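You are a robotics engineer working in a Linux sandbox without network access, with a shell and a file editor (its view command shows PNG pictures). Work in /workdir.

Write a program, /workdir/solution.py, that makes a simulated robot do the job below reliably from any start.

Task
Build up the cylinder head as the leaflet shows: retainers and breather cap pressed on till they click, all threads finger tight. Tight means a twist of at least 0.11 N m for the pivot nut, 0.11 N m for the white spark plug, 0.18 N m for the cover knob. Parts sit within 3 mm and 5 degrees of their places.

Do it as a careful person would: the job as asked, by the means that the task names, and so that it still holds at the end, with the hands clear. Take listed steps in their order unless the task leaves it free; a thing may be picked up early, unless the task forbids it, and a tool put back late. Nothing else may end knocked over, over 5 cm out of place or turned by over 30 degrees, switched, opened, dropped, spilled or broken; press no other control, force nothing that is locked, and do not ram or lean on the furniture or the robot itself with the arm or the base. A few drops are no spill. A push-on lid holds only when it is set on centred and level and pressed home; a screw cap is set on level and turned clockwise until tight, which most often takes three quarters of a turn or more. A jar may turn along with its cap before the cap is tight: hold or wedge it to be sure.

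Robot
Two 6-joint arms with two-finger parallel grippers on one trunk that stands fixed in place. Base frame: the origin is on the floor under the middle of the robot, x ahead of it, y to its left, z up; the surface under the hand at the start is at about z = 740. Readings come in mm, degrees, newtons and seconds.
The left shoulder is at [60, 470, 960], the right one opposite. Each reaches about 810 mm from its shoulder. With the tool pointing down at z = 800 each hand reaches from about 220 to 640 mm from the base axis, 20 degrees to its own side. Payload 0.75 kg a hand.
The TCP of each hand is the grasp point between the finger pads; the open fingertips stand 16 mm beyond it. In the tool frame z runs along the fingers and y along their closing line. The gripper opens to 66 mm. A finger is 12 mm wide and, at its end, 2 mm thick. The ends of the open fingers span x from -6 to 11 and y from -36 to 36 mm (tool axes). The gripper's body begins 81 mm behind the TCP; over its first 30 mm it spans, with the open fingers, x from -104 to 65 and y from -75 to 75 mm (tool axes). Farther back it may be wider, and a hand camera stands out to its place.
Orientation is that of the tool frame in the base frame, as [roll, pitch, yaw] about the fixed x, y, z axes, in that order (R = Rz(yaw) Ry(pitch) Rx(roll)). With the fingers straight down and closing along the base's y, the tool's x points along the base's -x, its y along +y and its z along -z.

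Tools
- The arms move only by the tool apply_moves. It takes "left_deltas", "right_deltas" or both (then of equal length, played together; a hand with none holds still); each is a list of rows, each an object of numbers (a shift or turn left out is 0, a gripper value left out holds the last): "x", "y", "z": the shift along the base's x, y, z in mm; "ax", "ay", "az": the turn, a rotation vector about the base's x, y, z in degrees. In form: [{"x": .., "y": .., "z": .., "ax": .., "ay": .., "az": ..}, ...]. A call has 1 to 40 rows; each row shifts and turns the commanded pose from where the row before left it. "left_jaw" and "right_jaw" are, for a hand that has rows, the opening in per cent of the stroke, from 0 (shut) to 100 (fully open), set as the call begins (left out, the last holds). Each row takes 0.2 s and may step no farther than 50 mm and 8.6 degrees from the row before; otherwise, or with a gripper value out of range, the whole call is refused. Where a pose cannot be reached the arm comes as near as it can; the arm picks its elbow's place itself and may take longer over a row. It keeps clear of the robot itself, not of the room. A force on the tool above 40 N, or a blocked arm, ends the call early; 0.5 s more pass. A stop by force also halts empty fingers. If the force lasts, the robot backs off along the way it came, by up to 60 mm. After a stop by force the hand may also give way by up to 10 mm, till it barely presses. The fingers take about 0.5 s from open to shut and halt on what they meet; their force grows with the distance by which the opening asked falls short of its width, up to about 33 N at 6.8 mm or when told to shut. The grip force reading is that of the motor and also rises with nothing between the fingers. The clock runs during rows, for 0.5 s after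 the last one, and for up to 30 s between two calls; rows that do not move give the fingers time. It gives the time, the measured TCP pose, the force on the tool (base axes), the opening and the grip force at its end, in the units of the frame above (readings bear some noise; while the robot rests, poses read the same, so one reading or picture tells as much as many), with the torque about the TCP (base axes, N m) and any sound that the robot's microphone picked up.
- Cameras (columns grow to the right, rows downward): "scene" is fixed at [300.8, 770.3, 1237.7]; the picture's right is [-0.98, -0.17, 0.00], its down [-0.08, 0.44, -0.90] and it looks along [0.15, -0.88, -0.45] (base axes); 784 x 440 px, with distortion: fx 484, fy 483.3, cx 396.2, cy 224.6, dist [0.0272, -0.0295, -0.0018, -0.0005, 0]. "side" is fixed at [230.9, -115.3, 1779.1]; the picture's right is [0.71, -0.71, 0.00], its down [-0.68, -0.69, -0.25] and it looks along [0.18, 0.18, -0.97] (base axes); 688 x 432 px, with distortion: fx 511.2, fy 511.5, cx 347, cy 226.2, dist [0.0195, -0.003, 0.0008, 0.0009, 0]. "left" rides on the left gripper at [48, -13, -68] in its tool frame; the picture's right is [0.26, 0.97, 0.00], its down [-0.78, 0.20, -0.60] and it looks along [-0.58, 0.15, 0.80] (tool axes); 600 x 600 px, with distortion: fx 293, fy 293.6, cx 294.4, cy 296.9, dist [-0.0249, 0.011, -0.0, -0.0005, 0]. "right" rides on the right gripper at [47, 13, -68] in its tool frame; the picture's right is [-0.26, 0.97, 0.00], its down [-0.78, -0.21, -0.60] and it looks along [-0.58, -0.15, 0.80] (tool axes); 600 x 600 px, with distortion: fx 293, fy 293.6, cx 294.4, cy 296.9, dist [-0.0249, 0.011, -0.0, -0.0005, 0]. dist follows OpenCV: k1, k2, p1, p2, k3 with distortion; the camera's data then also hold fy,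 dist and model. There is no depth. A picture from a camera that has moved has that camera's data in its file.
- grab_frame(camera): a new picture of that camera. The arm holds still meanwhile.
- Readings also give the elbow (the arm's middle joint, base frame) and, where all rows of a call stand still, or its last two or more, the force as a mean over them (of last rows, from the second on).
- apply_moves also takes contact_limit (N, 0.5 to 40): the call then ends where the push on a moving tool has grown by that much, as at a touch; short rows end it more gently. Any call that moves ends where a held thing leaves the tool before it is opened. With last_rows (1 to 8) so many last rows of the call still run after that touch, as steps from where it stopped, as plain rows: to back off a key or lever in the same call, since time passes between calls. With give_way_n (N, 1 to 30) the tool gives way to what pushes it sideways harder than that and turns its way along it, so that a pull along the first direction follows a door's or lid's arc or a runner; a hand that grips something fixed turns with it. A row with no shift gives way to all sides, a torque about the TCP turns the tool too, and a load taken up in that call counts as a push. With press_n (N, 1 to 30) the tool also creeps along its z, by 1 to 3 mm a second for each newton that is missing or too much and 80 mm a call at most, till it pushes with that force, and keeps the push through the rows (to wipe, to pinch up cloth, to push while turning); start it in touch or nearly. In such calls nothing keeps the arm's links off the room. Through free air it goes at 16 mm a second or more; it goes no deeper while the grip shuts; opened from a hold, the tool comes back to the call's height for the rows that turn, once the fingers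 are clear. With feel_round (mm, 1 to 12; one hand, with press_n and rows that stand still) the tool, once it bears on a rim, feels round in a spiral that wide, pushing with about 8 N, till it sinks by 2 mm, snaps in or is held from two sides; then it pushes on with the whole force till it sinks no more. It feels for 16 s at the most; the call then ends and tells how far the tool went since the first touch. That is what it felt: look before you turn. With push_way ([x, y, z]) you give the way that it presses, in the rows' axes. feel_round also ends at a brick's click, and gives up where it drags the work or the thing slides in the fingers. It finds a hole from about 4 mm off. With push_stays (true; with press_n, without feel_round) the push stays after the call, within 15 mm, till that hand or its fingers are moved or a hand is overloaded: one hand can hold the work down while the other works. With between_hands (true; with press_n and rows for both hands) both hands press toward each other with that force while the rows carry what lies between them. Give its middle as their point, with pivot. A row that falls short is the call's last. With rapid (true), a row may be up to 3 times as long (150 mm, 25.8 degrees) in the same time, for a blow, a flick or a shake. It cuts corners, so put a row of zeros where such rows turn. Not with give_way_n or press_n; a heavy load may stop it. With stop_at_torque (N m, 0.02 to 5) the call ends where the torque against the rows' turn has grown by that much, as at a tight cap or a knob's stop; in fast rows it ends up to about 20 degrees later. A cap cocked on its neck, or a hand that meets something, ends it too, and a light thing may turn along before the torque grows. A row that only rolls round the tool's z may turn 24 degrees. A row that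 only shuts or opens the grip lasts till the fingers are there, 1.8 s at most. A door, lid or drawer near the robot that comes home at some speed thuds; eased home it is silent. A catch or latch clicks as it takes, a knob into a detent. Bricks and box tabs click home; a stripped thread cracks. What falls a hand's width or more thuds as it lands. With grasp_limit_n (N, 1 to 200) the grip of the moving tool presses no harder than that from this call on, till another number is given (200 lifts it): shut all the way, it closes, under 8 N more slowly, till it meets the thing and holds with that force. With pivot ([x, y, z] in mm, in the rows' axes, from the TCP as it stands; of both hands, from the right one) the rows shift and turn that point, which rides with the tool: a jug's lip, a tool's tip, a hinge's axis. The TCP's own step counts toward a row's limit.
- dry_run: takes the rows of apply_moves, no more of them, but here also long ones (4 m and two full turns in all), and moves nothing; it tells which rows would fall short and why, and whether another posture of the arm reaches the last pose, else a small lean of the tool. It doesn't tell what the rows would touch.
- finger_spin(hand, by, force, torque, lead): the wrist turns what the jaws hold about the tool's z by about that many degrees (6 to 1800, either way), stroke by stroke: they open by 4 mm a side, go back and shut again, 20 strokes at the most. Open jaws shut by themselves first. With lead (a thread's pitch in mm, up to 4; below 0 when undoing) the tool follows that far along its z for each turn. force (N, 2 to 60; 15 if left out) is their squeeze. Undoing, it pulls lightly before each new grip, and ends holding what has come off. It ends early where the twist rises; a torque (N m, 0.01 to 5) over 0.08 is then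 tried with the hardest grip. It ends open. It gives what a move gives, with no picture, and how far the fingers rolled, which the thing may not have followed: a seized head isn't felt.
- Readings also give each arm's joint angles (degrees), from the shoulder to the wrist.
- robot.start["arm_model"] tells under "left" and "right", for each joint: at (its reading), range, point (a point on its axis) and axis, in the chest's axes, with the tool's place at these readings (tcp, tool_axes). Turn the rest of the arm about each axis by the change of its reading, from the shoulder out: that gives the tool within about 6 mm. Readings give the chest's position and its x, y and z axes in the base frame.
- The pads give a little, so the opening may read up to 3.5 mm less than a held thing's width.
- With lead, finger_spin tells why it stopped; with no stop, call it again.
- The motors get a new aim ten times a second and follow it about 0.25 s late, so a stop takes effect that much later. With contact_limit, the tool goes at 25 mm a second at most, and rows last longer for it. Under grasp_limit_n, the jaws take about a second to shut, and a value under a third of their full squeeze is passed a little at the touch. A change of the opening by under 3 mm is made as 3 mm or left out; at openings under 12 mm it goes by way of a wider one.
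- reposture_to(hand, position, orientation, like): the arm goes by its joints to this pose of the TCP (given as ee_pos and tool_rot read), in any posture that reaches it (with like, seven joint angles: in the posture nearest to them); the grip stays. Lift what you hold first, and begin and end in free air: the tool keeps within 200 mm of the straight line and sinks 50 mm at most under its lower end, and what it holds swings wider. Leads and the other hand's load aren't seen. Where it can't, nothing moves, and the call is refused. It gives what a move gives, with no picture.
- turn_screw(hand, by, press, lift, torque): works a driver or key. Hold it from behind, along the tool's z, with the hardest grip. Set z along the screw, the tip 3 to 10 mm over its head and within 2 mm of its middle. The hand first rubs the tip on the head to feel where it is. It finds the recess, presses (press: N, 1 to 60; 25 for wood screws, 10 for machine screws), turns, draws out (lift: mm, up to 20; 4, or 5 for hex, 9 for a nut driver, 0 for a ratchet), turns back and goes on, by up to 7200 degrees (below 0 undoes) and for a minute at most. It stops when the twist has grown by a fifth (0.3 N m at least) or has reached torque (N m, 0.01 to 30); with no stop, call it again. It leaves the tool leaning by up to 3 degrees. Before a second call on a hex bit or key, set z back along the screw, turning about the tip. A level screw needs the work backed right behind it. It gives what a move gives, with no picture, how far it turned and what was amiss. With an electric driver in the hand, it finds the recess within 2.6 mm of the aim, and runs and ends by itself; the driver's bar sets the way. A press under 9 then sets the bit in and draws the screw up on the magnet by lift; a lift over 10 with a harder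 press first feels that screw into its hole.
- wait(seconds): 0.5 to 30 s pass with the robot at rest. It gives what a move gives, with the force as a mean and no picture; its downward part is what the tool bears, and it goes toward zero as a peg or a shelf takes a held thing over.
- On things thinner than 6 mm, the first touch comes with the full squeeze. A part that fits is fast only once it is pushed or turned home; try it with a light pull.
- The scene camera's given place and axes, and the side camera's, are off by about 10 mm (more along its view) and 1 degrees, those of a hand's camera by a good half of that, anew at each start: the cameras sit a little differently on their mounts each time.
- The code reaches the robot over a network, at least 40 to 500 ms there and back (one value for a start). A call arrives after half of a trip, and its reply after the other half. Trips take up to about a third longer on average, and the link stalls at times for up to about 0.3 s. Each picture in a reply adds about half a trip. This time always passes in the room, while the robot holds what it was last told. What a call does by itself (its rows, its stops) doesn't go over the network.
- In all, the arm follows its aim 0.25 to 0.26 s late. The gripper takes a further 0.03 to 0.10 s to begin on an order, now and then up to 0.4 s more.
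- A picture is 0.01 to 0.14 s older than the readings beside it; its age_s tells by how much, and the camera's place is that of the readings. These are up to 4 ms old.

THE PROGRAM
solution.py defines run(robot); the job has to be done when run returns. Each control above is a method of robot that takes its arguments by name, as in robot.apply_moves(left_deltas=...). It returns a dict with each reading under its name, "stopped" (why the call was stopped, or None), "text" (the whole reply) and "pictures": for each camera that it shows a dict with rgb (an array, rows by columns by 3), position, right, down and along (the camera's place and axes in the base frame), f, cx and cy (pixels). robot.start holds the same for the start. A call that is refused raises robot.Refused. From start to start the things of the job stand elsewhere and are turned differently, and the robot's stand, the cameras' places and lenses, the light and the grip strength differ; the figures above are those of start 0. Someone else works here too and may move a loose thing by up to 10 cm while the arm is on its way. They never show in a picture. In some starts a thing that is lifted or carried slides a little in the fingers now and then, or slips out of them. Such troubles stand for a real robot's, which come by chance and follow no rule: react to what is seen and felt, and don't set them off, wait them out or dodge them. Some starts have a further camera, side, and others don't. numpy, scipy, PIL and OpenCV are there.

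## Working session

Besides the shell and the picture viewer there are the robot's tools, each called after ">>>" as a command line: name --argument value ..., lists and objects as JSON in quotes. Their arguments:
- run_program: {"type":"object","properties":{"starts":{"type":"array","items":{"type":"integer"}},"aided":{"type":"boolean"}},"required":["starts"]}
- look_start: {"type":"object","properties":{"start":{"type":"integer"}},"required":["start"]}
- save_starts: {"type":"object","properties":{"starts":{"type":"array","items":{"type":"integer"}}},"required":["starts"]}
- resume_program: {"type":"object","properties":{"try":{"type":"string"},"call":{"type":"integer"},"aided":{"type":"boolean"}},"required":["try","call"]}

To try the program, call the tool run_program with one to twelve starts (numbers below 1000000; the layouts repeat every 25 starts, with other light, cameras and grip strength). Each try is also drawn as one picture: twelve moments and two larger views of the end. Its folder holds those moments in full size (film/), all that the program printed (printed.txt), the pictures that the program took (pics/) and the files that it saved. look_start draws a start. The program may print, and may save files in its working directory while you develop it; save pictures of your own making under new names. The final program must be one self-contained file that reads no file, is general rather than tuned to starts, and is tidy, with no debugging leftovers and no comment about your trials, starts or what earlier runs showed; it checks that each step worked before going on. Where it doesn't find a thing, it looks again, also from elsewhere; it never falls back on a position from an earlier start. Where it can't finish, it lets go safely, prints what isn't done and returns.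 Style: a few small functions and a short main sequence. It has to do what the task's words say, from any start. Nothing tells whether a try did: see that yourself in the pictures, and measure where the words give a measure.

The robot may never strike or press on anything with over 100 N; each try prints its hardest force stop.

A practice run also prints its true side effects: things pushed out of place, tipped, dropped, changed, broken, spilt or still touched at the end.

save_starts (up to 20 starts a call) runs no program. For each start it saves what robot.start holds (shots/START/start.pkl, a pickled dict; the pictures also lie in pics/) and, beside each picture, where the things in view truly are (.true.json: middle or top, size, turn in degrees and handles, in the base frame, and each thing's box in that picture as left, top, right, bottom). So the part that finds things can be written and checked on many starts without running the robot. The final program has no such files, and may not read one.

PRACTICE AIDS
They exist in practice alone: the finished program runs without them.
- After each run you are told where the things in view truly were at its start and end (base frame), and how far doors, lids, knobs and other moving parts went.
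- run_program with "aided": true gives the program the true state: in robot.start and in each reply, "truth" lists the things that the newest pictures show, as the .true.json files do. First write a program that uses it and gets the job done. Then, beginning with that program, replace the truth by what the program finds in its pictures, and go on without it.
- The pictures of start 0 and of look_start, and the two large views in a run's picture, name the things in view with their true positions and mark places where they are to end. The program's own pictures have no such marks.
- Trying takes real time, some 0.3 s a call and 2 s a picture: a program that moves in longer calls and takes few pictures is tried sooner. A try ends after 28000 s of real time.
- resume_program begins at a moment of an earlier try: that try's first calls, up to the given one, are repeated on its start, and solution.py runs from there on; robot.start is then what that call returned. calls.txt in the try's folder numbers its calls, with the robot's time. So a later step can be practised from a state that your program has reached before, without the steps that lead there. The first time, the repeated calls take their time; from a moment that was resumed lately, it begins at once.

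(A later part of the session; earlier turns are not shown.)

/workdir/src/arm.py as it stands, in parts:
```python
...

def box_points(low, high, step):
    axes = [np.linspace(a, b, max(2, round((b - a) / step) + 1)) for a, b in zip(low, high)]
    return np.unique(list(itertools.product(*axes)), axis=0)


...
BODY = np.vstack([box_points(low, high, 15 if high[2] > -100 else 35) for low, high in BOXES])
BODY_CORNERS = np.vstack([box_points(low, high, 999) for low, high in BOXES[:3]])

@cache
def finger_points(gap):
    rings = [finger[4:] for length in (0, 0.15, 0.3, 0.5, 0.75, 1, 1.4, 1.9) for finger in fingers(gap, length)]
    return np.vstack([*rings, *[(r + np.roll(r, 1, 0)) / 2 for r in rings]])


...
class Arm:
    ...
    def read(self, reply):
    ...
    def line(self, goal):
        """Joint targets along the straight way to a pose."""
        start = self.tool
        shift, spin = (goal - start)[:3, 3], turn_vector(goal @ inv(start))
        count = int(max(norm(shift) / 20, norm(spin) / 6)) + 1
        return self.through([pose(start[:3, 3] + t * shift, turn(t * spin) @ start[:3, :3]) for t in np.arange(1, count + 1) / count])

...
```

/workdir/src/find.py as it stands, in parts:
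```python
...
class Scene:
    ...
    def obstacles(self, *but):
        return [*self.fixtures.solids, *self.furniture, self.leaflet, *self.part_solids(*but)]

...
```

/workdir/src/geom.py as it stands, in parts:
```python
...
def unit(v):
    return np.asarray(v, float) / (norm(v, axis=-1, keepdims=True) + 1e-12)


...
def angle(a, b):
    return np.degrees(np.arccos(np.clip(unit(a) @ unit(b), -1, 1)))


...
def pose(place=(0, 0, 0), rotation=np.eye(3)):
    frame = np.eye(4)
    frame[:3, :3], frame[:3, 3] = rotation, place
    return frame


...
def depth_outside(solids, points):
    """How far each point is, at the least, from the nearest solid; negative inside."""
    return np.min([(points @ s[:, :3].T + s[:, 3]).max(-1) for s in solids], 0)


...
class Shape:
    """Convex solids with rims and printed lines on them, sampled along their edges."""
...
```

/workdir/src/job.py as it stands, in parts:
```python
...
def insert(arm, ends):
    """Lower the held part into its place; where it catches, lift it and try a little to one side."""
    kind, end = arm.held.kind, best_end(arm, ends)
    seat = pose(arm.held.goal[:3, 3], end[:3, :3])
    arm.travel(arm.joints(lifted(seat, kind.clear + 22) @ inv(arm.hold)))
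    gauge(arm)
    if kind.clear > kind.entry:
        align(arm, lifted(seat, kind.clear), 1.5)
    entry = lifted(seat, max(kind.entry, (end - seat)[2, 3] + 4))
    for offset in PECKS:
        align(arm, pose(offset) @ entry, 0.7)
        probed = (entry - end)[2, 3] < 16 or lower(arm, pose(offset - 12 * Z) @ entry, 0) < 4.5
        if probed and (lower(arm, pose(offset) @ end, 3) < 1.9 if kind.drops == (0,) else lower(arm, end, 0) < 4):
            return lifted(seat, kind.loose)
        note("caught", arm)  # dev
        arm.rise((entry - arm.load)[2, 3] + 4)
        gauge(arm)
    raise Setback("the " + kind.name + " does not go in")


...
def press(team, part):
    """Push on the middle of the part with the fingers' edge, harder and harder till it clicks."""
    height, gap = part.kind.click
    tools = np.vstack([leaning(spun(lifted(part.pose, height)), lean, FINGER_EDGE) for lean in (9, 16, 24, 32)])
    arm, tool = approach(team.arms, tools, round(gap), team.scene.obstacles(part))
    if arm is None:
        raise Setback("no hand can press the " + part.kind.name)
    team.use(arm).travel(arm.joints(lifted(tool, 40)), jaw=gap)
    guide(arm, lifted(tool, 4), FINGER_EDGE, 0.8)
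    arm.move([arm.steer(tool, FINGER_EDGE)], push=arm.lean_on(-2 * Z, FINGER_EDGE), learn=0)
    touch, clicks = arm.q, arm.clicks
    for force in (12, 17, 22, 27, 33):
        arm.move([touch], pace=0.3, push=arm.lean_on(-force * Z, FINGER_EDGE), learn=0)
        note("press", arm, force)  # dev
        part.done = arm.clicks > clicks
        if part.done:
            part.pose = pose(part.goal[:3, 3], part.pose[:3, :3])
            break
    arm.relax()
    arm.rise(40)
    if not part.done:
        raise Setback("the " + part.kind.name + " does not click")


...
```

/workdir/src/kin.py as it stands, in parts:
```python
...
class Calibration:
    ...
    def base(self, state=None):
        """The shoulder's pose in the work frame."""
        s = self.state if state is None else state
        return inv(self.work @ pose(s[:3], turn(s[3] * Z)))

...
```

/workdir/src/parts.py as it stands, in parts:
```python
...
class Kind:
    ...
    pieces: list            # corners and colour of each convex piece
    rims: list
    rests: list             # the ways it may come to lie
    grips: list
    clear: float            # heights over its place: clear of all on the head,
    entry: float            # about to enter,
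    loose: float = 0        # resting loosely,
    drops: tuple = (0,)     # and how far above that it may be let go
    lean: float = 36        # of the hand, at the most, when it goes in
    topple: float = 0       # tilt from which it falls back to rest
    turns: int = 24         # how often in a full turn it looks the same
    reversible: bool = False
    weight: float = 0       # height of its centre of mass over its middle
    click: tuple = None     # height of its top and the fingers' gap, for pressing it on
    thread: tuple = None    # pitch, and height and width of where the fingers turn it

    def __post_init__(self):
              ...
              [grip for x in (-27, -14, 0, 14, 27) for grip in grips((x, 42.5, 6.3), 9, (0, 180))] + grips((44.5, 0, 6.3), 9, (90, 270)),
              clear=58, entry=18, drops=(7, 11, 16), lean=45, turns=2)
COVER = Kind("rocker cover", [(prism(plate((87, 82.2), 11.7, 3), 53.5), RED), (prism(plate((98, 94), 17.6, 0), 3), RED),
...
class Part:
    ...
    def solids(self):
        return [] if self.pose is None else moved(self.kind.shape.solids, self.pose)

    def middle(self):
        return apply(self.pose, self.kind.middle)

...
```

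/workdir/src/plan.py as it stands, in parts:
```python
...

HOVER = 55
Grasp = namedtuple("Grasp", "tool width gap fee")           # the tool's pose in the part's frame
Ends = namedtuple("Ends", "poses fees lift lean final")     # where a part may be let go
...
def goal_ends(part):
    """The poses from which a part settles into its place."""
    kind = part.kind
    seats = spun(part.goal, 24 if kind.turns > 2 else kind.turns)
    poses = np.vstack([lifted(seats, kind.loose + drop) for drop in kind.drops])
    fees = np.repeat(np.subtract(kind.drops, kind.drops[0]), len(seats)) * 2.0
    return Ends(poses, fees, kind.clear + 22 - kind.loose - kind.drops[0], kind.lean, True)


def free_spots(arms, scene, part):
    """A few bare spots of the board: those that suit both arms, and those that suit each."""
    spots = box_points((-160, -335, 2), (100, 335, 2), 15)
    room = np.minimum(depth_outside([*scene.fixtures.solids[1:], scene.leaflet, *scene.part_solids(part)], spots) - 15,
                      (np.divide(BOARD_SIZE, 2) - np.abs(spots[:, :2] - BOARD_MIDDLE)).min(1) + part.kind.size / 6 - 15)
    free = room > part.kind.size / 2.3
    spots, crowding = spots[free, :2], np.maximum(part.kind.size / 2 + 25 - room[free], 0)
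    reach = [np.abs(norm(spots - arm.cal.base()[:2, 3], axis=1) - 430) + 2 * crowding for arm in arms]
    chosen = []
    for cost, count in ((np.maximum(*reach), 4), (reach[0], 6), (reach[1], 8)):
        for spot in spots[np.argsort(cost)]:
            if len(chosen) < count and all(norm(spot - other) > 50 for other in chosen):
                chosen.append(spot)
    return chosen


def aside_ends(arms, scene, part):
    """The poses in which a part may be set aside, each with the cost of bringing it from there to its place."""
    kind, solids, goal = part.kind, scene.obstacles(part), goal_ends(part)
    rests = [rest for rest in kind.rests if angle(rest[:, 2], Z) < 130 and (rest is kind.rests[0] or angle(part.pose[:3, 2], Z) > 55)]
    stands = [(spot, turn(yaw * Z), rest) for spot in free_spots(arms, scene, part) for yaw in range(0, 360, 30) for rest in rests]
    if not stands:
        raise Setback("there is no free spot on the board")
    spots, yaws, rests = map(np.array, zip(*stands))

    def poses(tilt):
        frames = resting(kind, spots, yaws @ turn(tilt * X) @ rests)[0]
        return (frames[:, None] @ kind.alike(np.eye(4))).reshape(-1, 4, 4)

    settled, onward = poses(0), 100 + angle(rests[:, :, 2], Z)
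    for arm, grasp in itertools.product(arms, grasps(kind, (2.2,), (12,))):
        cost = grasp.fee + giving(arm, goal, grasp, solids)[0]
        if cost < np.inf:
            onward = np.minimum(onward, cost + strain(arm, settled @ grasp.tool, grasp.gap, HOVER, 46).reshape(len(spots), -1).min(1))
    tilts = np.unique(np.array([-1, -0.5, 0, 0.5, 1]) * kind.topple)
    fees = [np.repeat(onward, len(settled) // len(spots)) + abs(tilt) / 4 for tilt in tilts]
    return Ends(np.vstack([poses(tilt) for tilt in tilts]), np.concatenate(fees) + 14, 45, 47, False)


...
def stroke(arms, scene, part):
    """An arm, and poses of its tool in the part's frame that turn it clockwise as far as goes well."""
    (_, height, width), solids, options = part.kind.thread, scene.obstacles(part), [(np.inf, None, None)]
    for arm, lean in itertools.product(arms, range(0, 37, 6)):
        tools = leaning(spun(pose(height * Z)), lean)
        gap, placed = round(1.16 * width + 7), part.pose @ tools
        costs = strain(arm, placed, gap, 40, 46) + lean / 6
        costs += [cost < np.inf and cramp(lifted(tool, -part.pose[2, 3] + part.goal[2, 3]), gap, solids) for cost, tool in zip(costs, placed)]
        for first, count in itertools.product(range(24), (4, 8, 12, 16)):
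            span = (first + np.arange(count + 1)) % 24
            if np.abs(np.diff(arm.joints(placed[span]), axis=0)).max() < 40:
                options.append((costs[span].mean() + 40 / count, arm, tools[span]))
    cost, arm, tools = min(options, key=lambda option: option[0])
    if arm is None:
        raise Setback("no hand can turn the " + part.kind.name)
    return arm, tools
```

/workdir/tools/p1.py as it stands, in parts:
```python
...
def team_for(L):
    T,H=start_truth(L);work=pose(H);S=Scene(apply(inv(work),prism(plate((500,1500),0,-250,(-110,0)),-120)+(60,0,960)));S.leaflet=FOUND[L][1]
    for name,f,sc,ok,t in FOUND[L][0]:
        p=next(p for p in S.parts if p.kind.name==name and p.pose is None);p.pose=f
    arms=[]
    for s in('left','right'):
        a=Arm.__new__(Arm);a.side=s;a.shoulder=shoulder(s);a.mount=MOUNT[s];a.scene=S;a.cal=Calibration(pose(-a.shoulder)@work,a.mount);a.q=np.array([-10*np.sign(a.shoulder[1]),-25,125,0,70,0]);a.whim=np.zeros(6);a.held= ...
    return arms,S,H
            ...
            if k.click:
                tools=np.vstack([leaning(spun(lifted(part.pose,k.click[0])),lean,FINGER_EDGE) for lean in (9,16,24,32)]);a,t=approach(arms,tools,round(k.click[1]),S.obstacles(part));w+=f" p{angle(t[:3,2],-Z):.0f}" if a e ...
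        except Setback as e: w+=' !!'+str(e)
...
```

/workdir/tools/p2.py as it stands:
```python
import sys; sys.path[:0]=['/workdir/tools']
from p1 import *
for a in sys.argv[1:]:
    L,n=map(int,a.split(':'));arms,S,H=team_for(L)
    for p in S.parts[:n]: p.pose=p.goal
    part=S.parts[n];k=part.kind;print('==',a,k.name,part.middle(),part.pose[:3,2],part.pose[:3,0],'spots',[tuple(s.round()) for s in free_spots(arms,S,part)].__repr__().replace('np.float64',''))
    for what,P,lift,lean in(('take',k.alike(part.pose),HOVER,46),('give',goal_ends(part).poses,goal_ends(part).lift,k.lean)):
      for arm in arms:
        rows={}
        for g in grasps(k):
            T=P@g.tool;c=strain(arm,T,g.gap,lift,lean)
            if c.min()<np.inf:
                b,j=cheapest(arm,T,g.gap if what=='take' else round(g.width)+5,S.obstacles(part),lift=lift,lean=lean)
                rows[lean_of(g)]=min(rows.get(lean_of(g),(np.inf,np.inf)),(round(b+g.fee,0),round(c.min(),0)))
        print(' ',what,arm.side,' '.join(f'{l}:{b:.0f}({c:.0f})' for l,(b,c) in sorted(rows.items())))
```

View /workdir/v/b.png

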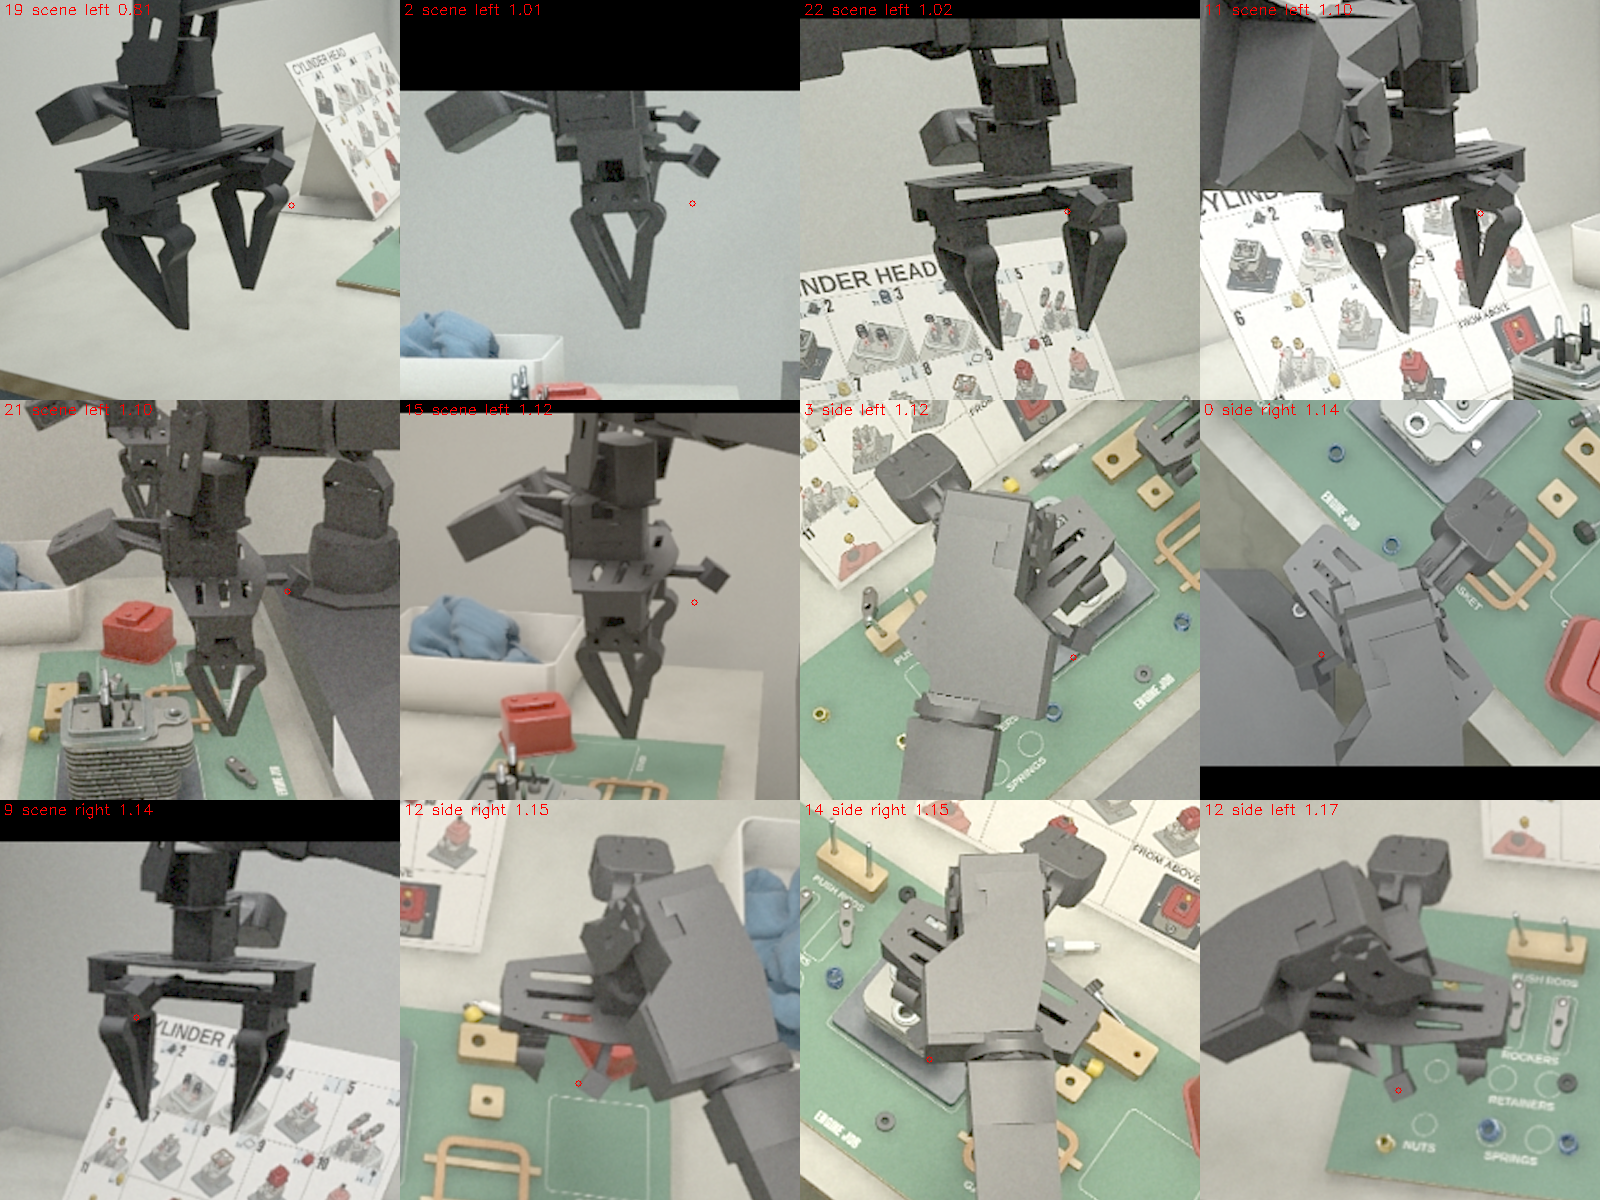

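```bash
cd /workdir
python3 - <<'E'
s=open('/workdir/src/arm.py').read()
old=s[s.index("def box_points"):s.index("@cache\ndef finger_points")]
new='''def slab(profile, half_width):
    return np.array([(x, y, z) for x, z in profile for y in (-half_width, half_width)], float)


HOUSING = Shape([slab([(-19, -81), (19, -81), (-19, -106), (19, -106)], 76),
                 slab([(19, -84), (54, -81), (65, -92), (54, -103), (19, -100)], 26),
                 slab([(-32, -100), (32, -100), (-32, -225), (32, -225)], 32),
                 slab([(-32, -122), (-102, -104), (-120, -132), (-32, -160)], 27)], step=11)
BODY = np.vstack([HOUSING.corners, HOUSING.rows[:, :3], HOUSING.skin[HOUSING.skin[:, 5] > -0.5, :3]])


'''
s=s.replace(old,new).replace("(0, 0.15, 0.3, 0.5, 0.75, 1, 1.4, 1.9)","(0, 0.15, 0.3, 0.5, 0.75, 1, 1.3, 1.6, 1.9, 2.2)")
open('/workdir/src/arm.py','w').write(s)
s=open('/workdir/src/plan.py').read()
s=s.replace("BODY_CORNERS","HOUSING.corners").replace("spots = box_points((-160, -335, 2), (100, 335, 2), 15)","spots = np.mgrid[-160:101:13, -338:339:13, 2:3].reshape(3, -1).T * 1.0")
s=s.replace("HOVER = 55\n","HOVER, STEEPEST = 50, 56\n").replace("lean=46","lean=STEEPEST").replace("HOVER, 46)","HOVER, STEEPEST)").replace("45, 47, False","45, STEEPEST, False").replace("gap, 40, 46)","gap, 40, STEEPEST)").replace("kind.clear + 22 -","kind.clear + 15 -")
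open('/workdir/src/plan.py','w').write(s)
s=open('/workdir/src/job.py').read()
s=s.replace("kind.clear + 22","kind.clear + 15").replace("for lean in (9, 16, 24, 32)","for lean in range(9, 50, 8)")
open('/workdir/src/job.py','w').write(s)
s=open('/workdir/src/parts.py').read()
s=s.replace("lean: float = 36 ","lean: float = 54 ").replace(", lean=45, turns=2",", turns=2")
open('/workdir/src/parts.py','w').write(s)
for f in('p1','p2'):
    s=open(f'/workdir/tools/{f}.py').read().replace("for lean in (9,16,24,32)","for lean in range(9,50,8)").replace("HOVER,46","HOVER,STEEPEST");open(f'/workdir/tools/{f}.py','w').write(s)
E
cat > tools/pall.sh <<'E'
export OMP_NUM_THREADS=1 OPENBLAS_NUM_THREADS=1; cd /workdir; (python3 tools/p1.py 0 1 2 3 4 5 6 7 8 9 10 11 > v/pa.txt 2>&1 &  python3 tools/p1.py 13 15 16 17 18 19 20 21 22 23 24 > v/pb.txt 2>&1; wait); cat v/pa.txt v/pb.txt | sed 's/no hand can take the [a-z ]*[a-z] \([a-z]*:\)/ \1/g'
E
python3 -c "
import sys;sys.path.insert(0,'src')
from arm import *
print(len(BODY))"; bash tools/pall.sh
```

```text
502
0 [505.   0.] spr:l7/18 spr:r7/18 ret:l8/18 p25 ret: !! rod:l13/36 rod:l16/45 arm:l33/0(-80,235,0)>l15/36 arm: !! nut:l9/27 sl60/24 nut:l13/27 sr60/24 plu:r42/108(3,-265,95)>r18/-45 sr120/24 gas:r22/18d11 cov: !! kno:r15/36 sr60/36 cap:r39/99(-68,-286,90)>r18/54 p41 30s
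1 [ 455. -150.] spr:r5/0 spr:r4/9 ret:l20/45 p9 ret:r6/9 p9 rod:r8/27 rod:r14/36 arm:r14/36 arm: !! nut:l18/45 sr240/0 nut:l25/0(-134,156,0)>r4/0 sr240/0 plu:r28/-72 sr240/0 gas:r17/0d11 cov:r4/0 kno:r11/27 sr240/0 cap:r21/54 p9 32s
2 [ 455. -200.] spr:r4/0 spr:r4/0 ret:r7/0 p9 ret:r5/0 p9 rod:r6/18 rod:r8/27 arm:r32/27(-123,144,0)>r6/0 arm:r8/0 nut:r19/45 sr240/0 nut:l23/0(-134,195,0)>r4/0 sr240/0 plu:r17/-63 sr240/0 gas:r16/0d11 cov:r3/0 kno:r22/-81 sr240/0 cap: !!no hand can take the breather cap 32s
3 [405. 100.] spr:l4/0 spr:l5/0 ret:l6/0 p9 ret:l6/0 p9 rod:l4/0 rod:l4/0 arm:l6/0 arm:l8/27 nut:l4/0 sl240/0 nut:l4/0 sl240/0 plu: !! gas:l21/18d11 cov:l38/-54(-121,299,0)>l3/0 kno:r35/108(-17,-337,82)>r16/54 sl240/0 cap: !!no hand can take the breather cap 35s
4 [ 505. -150.] spr:r5/0 spr:r8/27 ret:r6/9 p9 ret: !! rod:r14/36 rod:l224/54(-175,236,90)>r19/-63 arm: !! arm:r37/36(-4,-262,0)>r5/0 nut:l23/0(-134,156,0)>r5/9 sr120/6 nut:l23/0(-134,156,0)>r5/0 sr240/0 plu: !! gas:r22/18d11 cov:r6/-9 kno:r41/117(-17,-337,82)>r16/45 sr120/6 cap: !!no hand can take the breather cap 37s
5 [ 455. -150.] spr:r5/0 spr:r5/9 ret:r5/0 p9 ret:r6/18 p9 rod:r8/27 rod:r14/36 arm: !! arm: !! nut:l18/45 sr240/0 nut:l23/0(-134,156,0)>r4/0 sr240/0 plu:r23/81 sr240/0 gas:r17/0d11 cov:r3/0 kno:r52/-117(54,-266,82)>r16/45 sr240/0 cap: !!no hand can take the breather cap 30s
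6 [ 455. -150.] spr:r5/0 spr:r4/0 ret:r5/0 p9 ret: !! rod:r8/27 rod:r14/36 arm:r6/0 arm: !! nut:l18/45 sr240/0 nut:l23/0(-134,156,0)>r4/0 sr240/0 plu:r16/-54 sr240/0 gas:r17/0d11 cov:r5/0 kno:r25/90 sr240/0 cap:r21/-63 p9 26s
7 [ 455. -100.] spr:l12/27 spr:r5/0 ret:r9/9 p9 ret:r14/36 p9 rod:r14/36 rod:l25/54 arm:l33/9(-136,104,0)>r6/9 arm:l26/0(-136,104,0)>r6/0 nut:l13/36 sr180/6 nut:l17/45 sr240/0 plu:r77/99 sr240/0 gas:r19/9d11 cov:r5/9 kno:r16/-45 sr180/6 cap:r29/-81 p17 32s
8 [455. -50.] spr:r7/18 spr:l10/27 ret:r6/9 p17 ret: !! rod:l13/36 rod:l16/45 arm:l27/0(-134,102,0)>r9/18 arm: !! nut:l10/27 sr120/24 nut:l13/36 sr120/6 plu:r18/-45 sr240/0 gas:r21/18d11 cov:r6/18 kno:r26/90 sr120/18 cap:r39/90 p25 30s
9 [455. -50.] spr:l12/27 spr:r6/18 ret:r6/9 p17 ret:l12/27 p9 rod:l13/36 rod:l16/45 arm:l15/36 arm:l27/9(-133,50,0)>r9/9 nut:l10/27 sr120/24 nut:l12/36 sr120/6 plu:r41/81 sr240/0 gas:r21/18d11 cov:r7/18 kno:r16/36 sr120/18 cap:r20/-45 p25 29s
10 [455. -50.] spr:l8/18 spr:l16/36 ret:r7/9 p17 ret:l12/27 p9 rod:l13/36 rod:l16/45 arm:r10/18 arm:l26/0(-136,103,0)>r7/9 nut:l10/27 sr120/24 nut:l13/36 sr120/6 plu:r21/-72 sr240/0 gas:r21/18d11 cov:r9/-18 kno: !! cap:r26/45 p25 26s
11 [ 405. -200.] spr:r5/0 spr:r5/0 ret:r6/0 p9 ret:r6/0 p9 rod:r4/9 rod:r6/18 arm:l26/9(-81,128,0)>r5/0 arm:r6/0 nut:r6/18 sr240/0 nut:l23/0(-82,195,0)>r4/0 sr240/0 plu:r23/-72 sr240/0 gas:r16/0d11 cov:r6/0 kno:r21/-72 sr240/0 cap:r21/63 p9 25s
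13 [455.  50.] spr:l5/0 spr:l6/9 ret:l6/0 p9 ret:l7/9 p17 rod:l6/18 rod:l8/18 arm:l7/9 arm:l9/18 nut:l6/9 sl120/6 nut:l8/9 sl120/24 plu:r43/117(61,-351,95)>r17/54 sl240/0 gas:r23/27d11 cov: !! kno: !! cap:r21/45 p25 25s
15 [455. -50.] spr:r6/9 spr:r5/0 ret:l9/18 p17 ret:l12/27 p9 rod:l13/36 rod:l16/45 arm:l27/0(-134,102,0)>r9/18 arm: !! nut:l9/27 sr120/24 nut:l13/36 sr120/6 plu:r17/-54 sr240/0 gas:r21/18d11 cov:r6/18 kno: !! cap: !!no hand can take the breather cap 28s
16 [455. -50.] spr:r6/9 spr:r5/0 ret:l9/18 p17 ret:l97/18(-134,52,0)>r6/0 p9 rod:l13/36 rod:l16/45 arm:l16/36 arm: !! nut:l9/27 sr120/24 nut:l12/36 sr120/6 plu:r37/90 sr240/0 gas:r21/18d11 cov:r7/18 kno:r25/-81 sr120/18 cap: !!no hand can take the breather cap 34s
17 [405. 100.] spr:l4/0 spr:l35/-90(79,316,90)>l17/45 ret:l5/0 p9 ret:l6/0 p9 rod:l4/0 rod:l4/0 arm:l6/0 arm:l8/9 nut:l4/0 sl240/0 nut:l4/0 sl240/0 plu:r102/99 sl240/0 gas:l21/18d11 cov: !! kno:r18/45 sl240/0 cap: !!no hand can take the breather cap 43s
18 [455.   0.] spr:l7/9 spr:l8/18 ret:l7/9 p17 ret: !! rod:l9/27 rod:l13/36 arm:l9/18 arm: !! nut:l7/18 sl120/30 nut:l9/27 sr120/30 plu:r24/81 sl120/6 gas:r21/18d11 cov:r13/36 kno: !! cap:r87/-108(2,-296,90)>r18/45 p33 27s
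19 [ 455. -250.] spr:r4/0 spr:r4/0 ret:r5/9 p9 ret:r5/0 p9 rod:r4/9 rod:r6/18 arm:r9/0 arm: !! nut:r8/27 sr240/0 nut:r9/27 sr240/0 plu:r46/-108(-153,125,95)>r22/-81 sr240/0 gas:r16/0d11 cov:r5/0 kno:r26/-81 sr240/0 cap: !!no hand can take the breather cap 36s
20 [ 455. -200.] spr:r5/0 spr:r4/0 ret:r5/0 p9 ret:r6/9 p9 rod:r6/18 rod:r8/27 arm:r42/-45(-122,249,0)>r8/-9 arm:r6/0 nut:l25/18(-134,143,0)>r4/0 sr240/0 nut:r8/27 sr240/0 plu: !! gas:r16/0d11 cov:r3/0 kno:r13/-54 sr240/0 cap:r26/-81 p9 28s
21 [ 405. -100.] spr:r7/18 spr:l32/36 ret:l11/27 p9 ret: !! rod:r9/27 rod:r15/45 arm:r9/0 arm:l27/9(-71,155,0)>r6/9 nut:l10/27 sr240/0 nut:l13/36 sr240/0 plu:r16/-45 sr240/0 gas:r16/0d11 cov:r4/0 kno:r21/36 sr240/0 cap:r31/-72 p9 35s
22 [ 455. -150.] spr:r5/0 spr:r4/0 ret:r10/27 p9 ret:l34/54 p9 rod:r8/27 rod:r14/36 arm:r8/18 arm: !! nut:l17/45 sr240/0 nut:r17/45 sr240/0 plu: !! gas:r17/0d11 cov:r6/0 kno:r22/-45 sr240/0 cap:r28/-81 p9 26s
23 [455.  50.] spr:l5/0 spr:l5/9 ret:l6/0 p9 ret:l6/9 p17 rod:l6/18 rod:l8/18 arm:l7/9 arm:l48/-126(-58,161,46)>l44/-117(12,277,46)>l44/-117(12,277,46)>l44/-117(12,277,46)> nut:l6/9 sl120/6 nut:l8/9 sl120/24 plu:r40/108(9,-338,95)>r18/-54 sl240/0 gas:r25/27d11 cov:r20/-54 kno:r20/-63 sl120/18 cap: !!no hand can take the breather cap 33s
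24 [ 455. -150.] spr:r5/0 spr: !! ret:r6/9 p9 ret:r7/18 p9 rod:r8/27 rod:r14/36 arm:l30/27(-133,24,0)>r7/0 arm:l25/9(-134,102,0)>r5/0 nut:l19/45 sr240/0 nut:l24/18(-134,104,0)>r5/0 sr240/0 plu:r23/81 sr240/0 gas:r17/0d11 cov:r5/0 kno:r25/-72 sr240/0 cap:r24/-63 p9 30s
```

```bash
cd /workdir; cat > tools/p3.py <<'E'
"""top views of cases L:n"""
import sys; sys.path[:0]=['/workdir/tools']
from p1 import *
def top(L,n,size=300,R=130):
    arms,S,H=team_for(L)
    for p in S.parts[:n]: p.pose=p.goal
    part=S.parts[n];c=part.middle();g=np.linspace(R,-R,size);P=np.dstack([*np.meshgrid(c[0]+g,c[1]+g,indexing='ij'),np.full((size,size),400.)]).reshape(-1,3)
    def height(solids):
        h=np.full(len(P),-50.)
        for s in solids:
            nz=s[:,2];d=P@s[:,:3].T+s[:,3];t=d/np.where(np.abs(nz)<1e-6,-1e-9,nz)
            enter=np.where(nz>1e-6,t,0).max(1);leave=np.where(nz<=1e-6,t,1e9).min(1);h=np.where(enter<leave,np.maximum(h,400-enter),h)
        return h.reshape(size,size)
    h=height([s for s in S.obstacles(part) if depth_outside([s],c[None])[0]<200]);im=cv2.applyColorMap(np.uint8(np.clip(np.sqrt(np.maximum(h+10,0))*20,0,255)),cv2.COLORMAP_VIRIDIS);im[height(part.solids())>-40]=(0,0,255)
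    t=''
    for a in arms:
        v=a.cal.base()[:3,3]-c;u=unit(v[:2]);t+=f' {a.side[0]}{norm(v[:2]):.0f}'
        if norm(v[:2])<780: cv2.line(im,(int(size/2-u[1]*size*.3),int(size/2-u[0]*size*.3)),(int(size/2-u[1]*size*.48),int(size/2-u[0]*size*.48)),(255,255,255),1)
    cv2.putText(im,f'{L}:{n} {part.kind.name.split()[-1]}{t} t{angle(part.pose[:3,2],Z):.0f}',(3,14),0,.45,(255,255,255));return cv2.copyMakeBorder(im,1,1,1,1,0)
ims=[top(*map(int,a.split(':')),size=230) for a in sys.argv[1:]];ims+=[ims[0]*0]*(-len(ims)%7)
cv2.imwrite('/workdir/v/b.png',np.vstack([np.hstack(ims[k:k+7]) for k in range(0,len(ims),7)]))
E
python3 tools/p3.py 0:3 4:3 6:3 8:3 18:3 21:3 24:1 0:7 1:7 4:6 5:6 5:7 6:7 8:7 15:7 16:7 18:7 19:7 22:7 3:10 4:10 20:10 22:10 10:13 13:13 15:13 18:13 2:14 3:14 4:14 5:14 15:14 16:14 17:14 19:14 23:14 13:12 17:12 4:5 7:10 17:10 16:3
```

```text
(no output)
```

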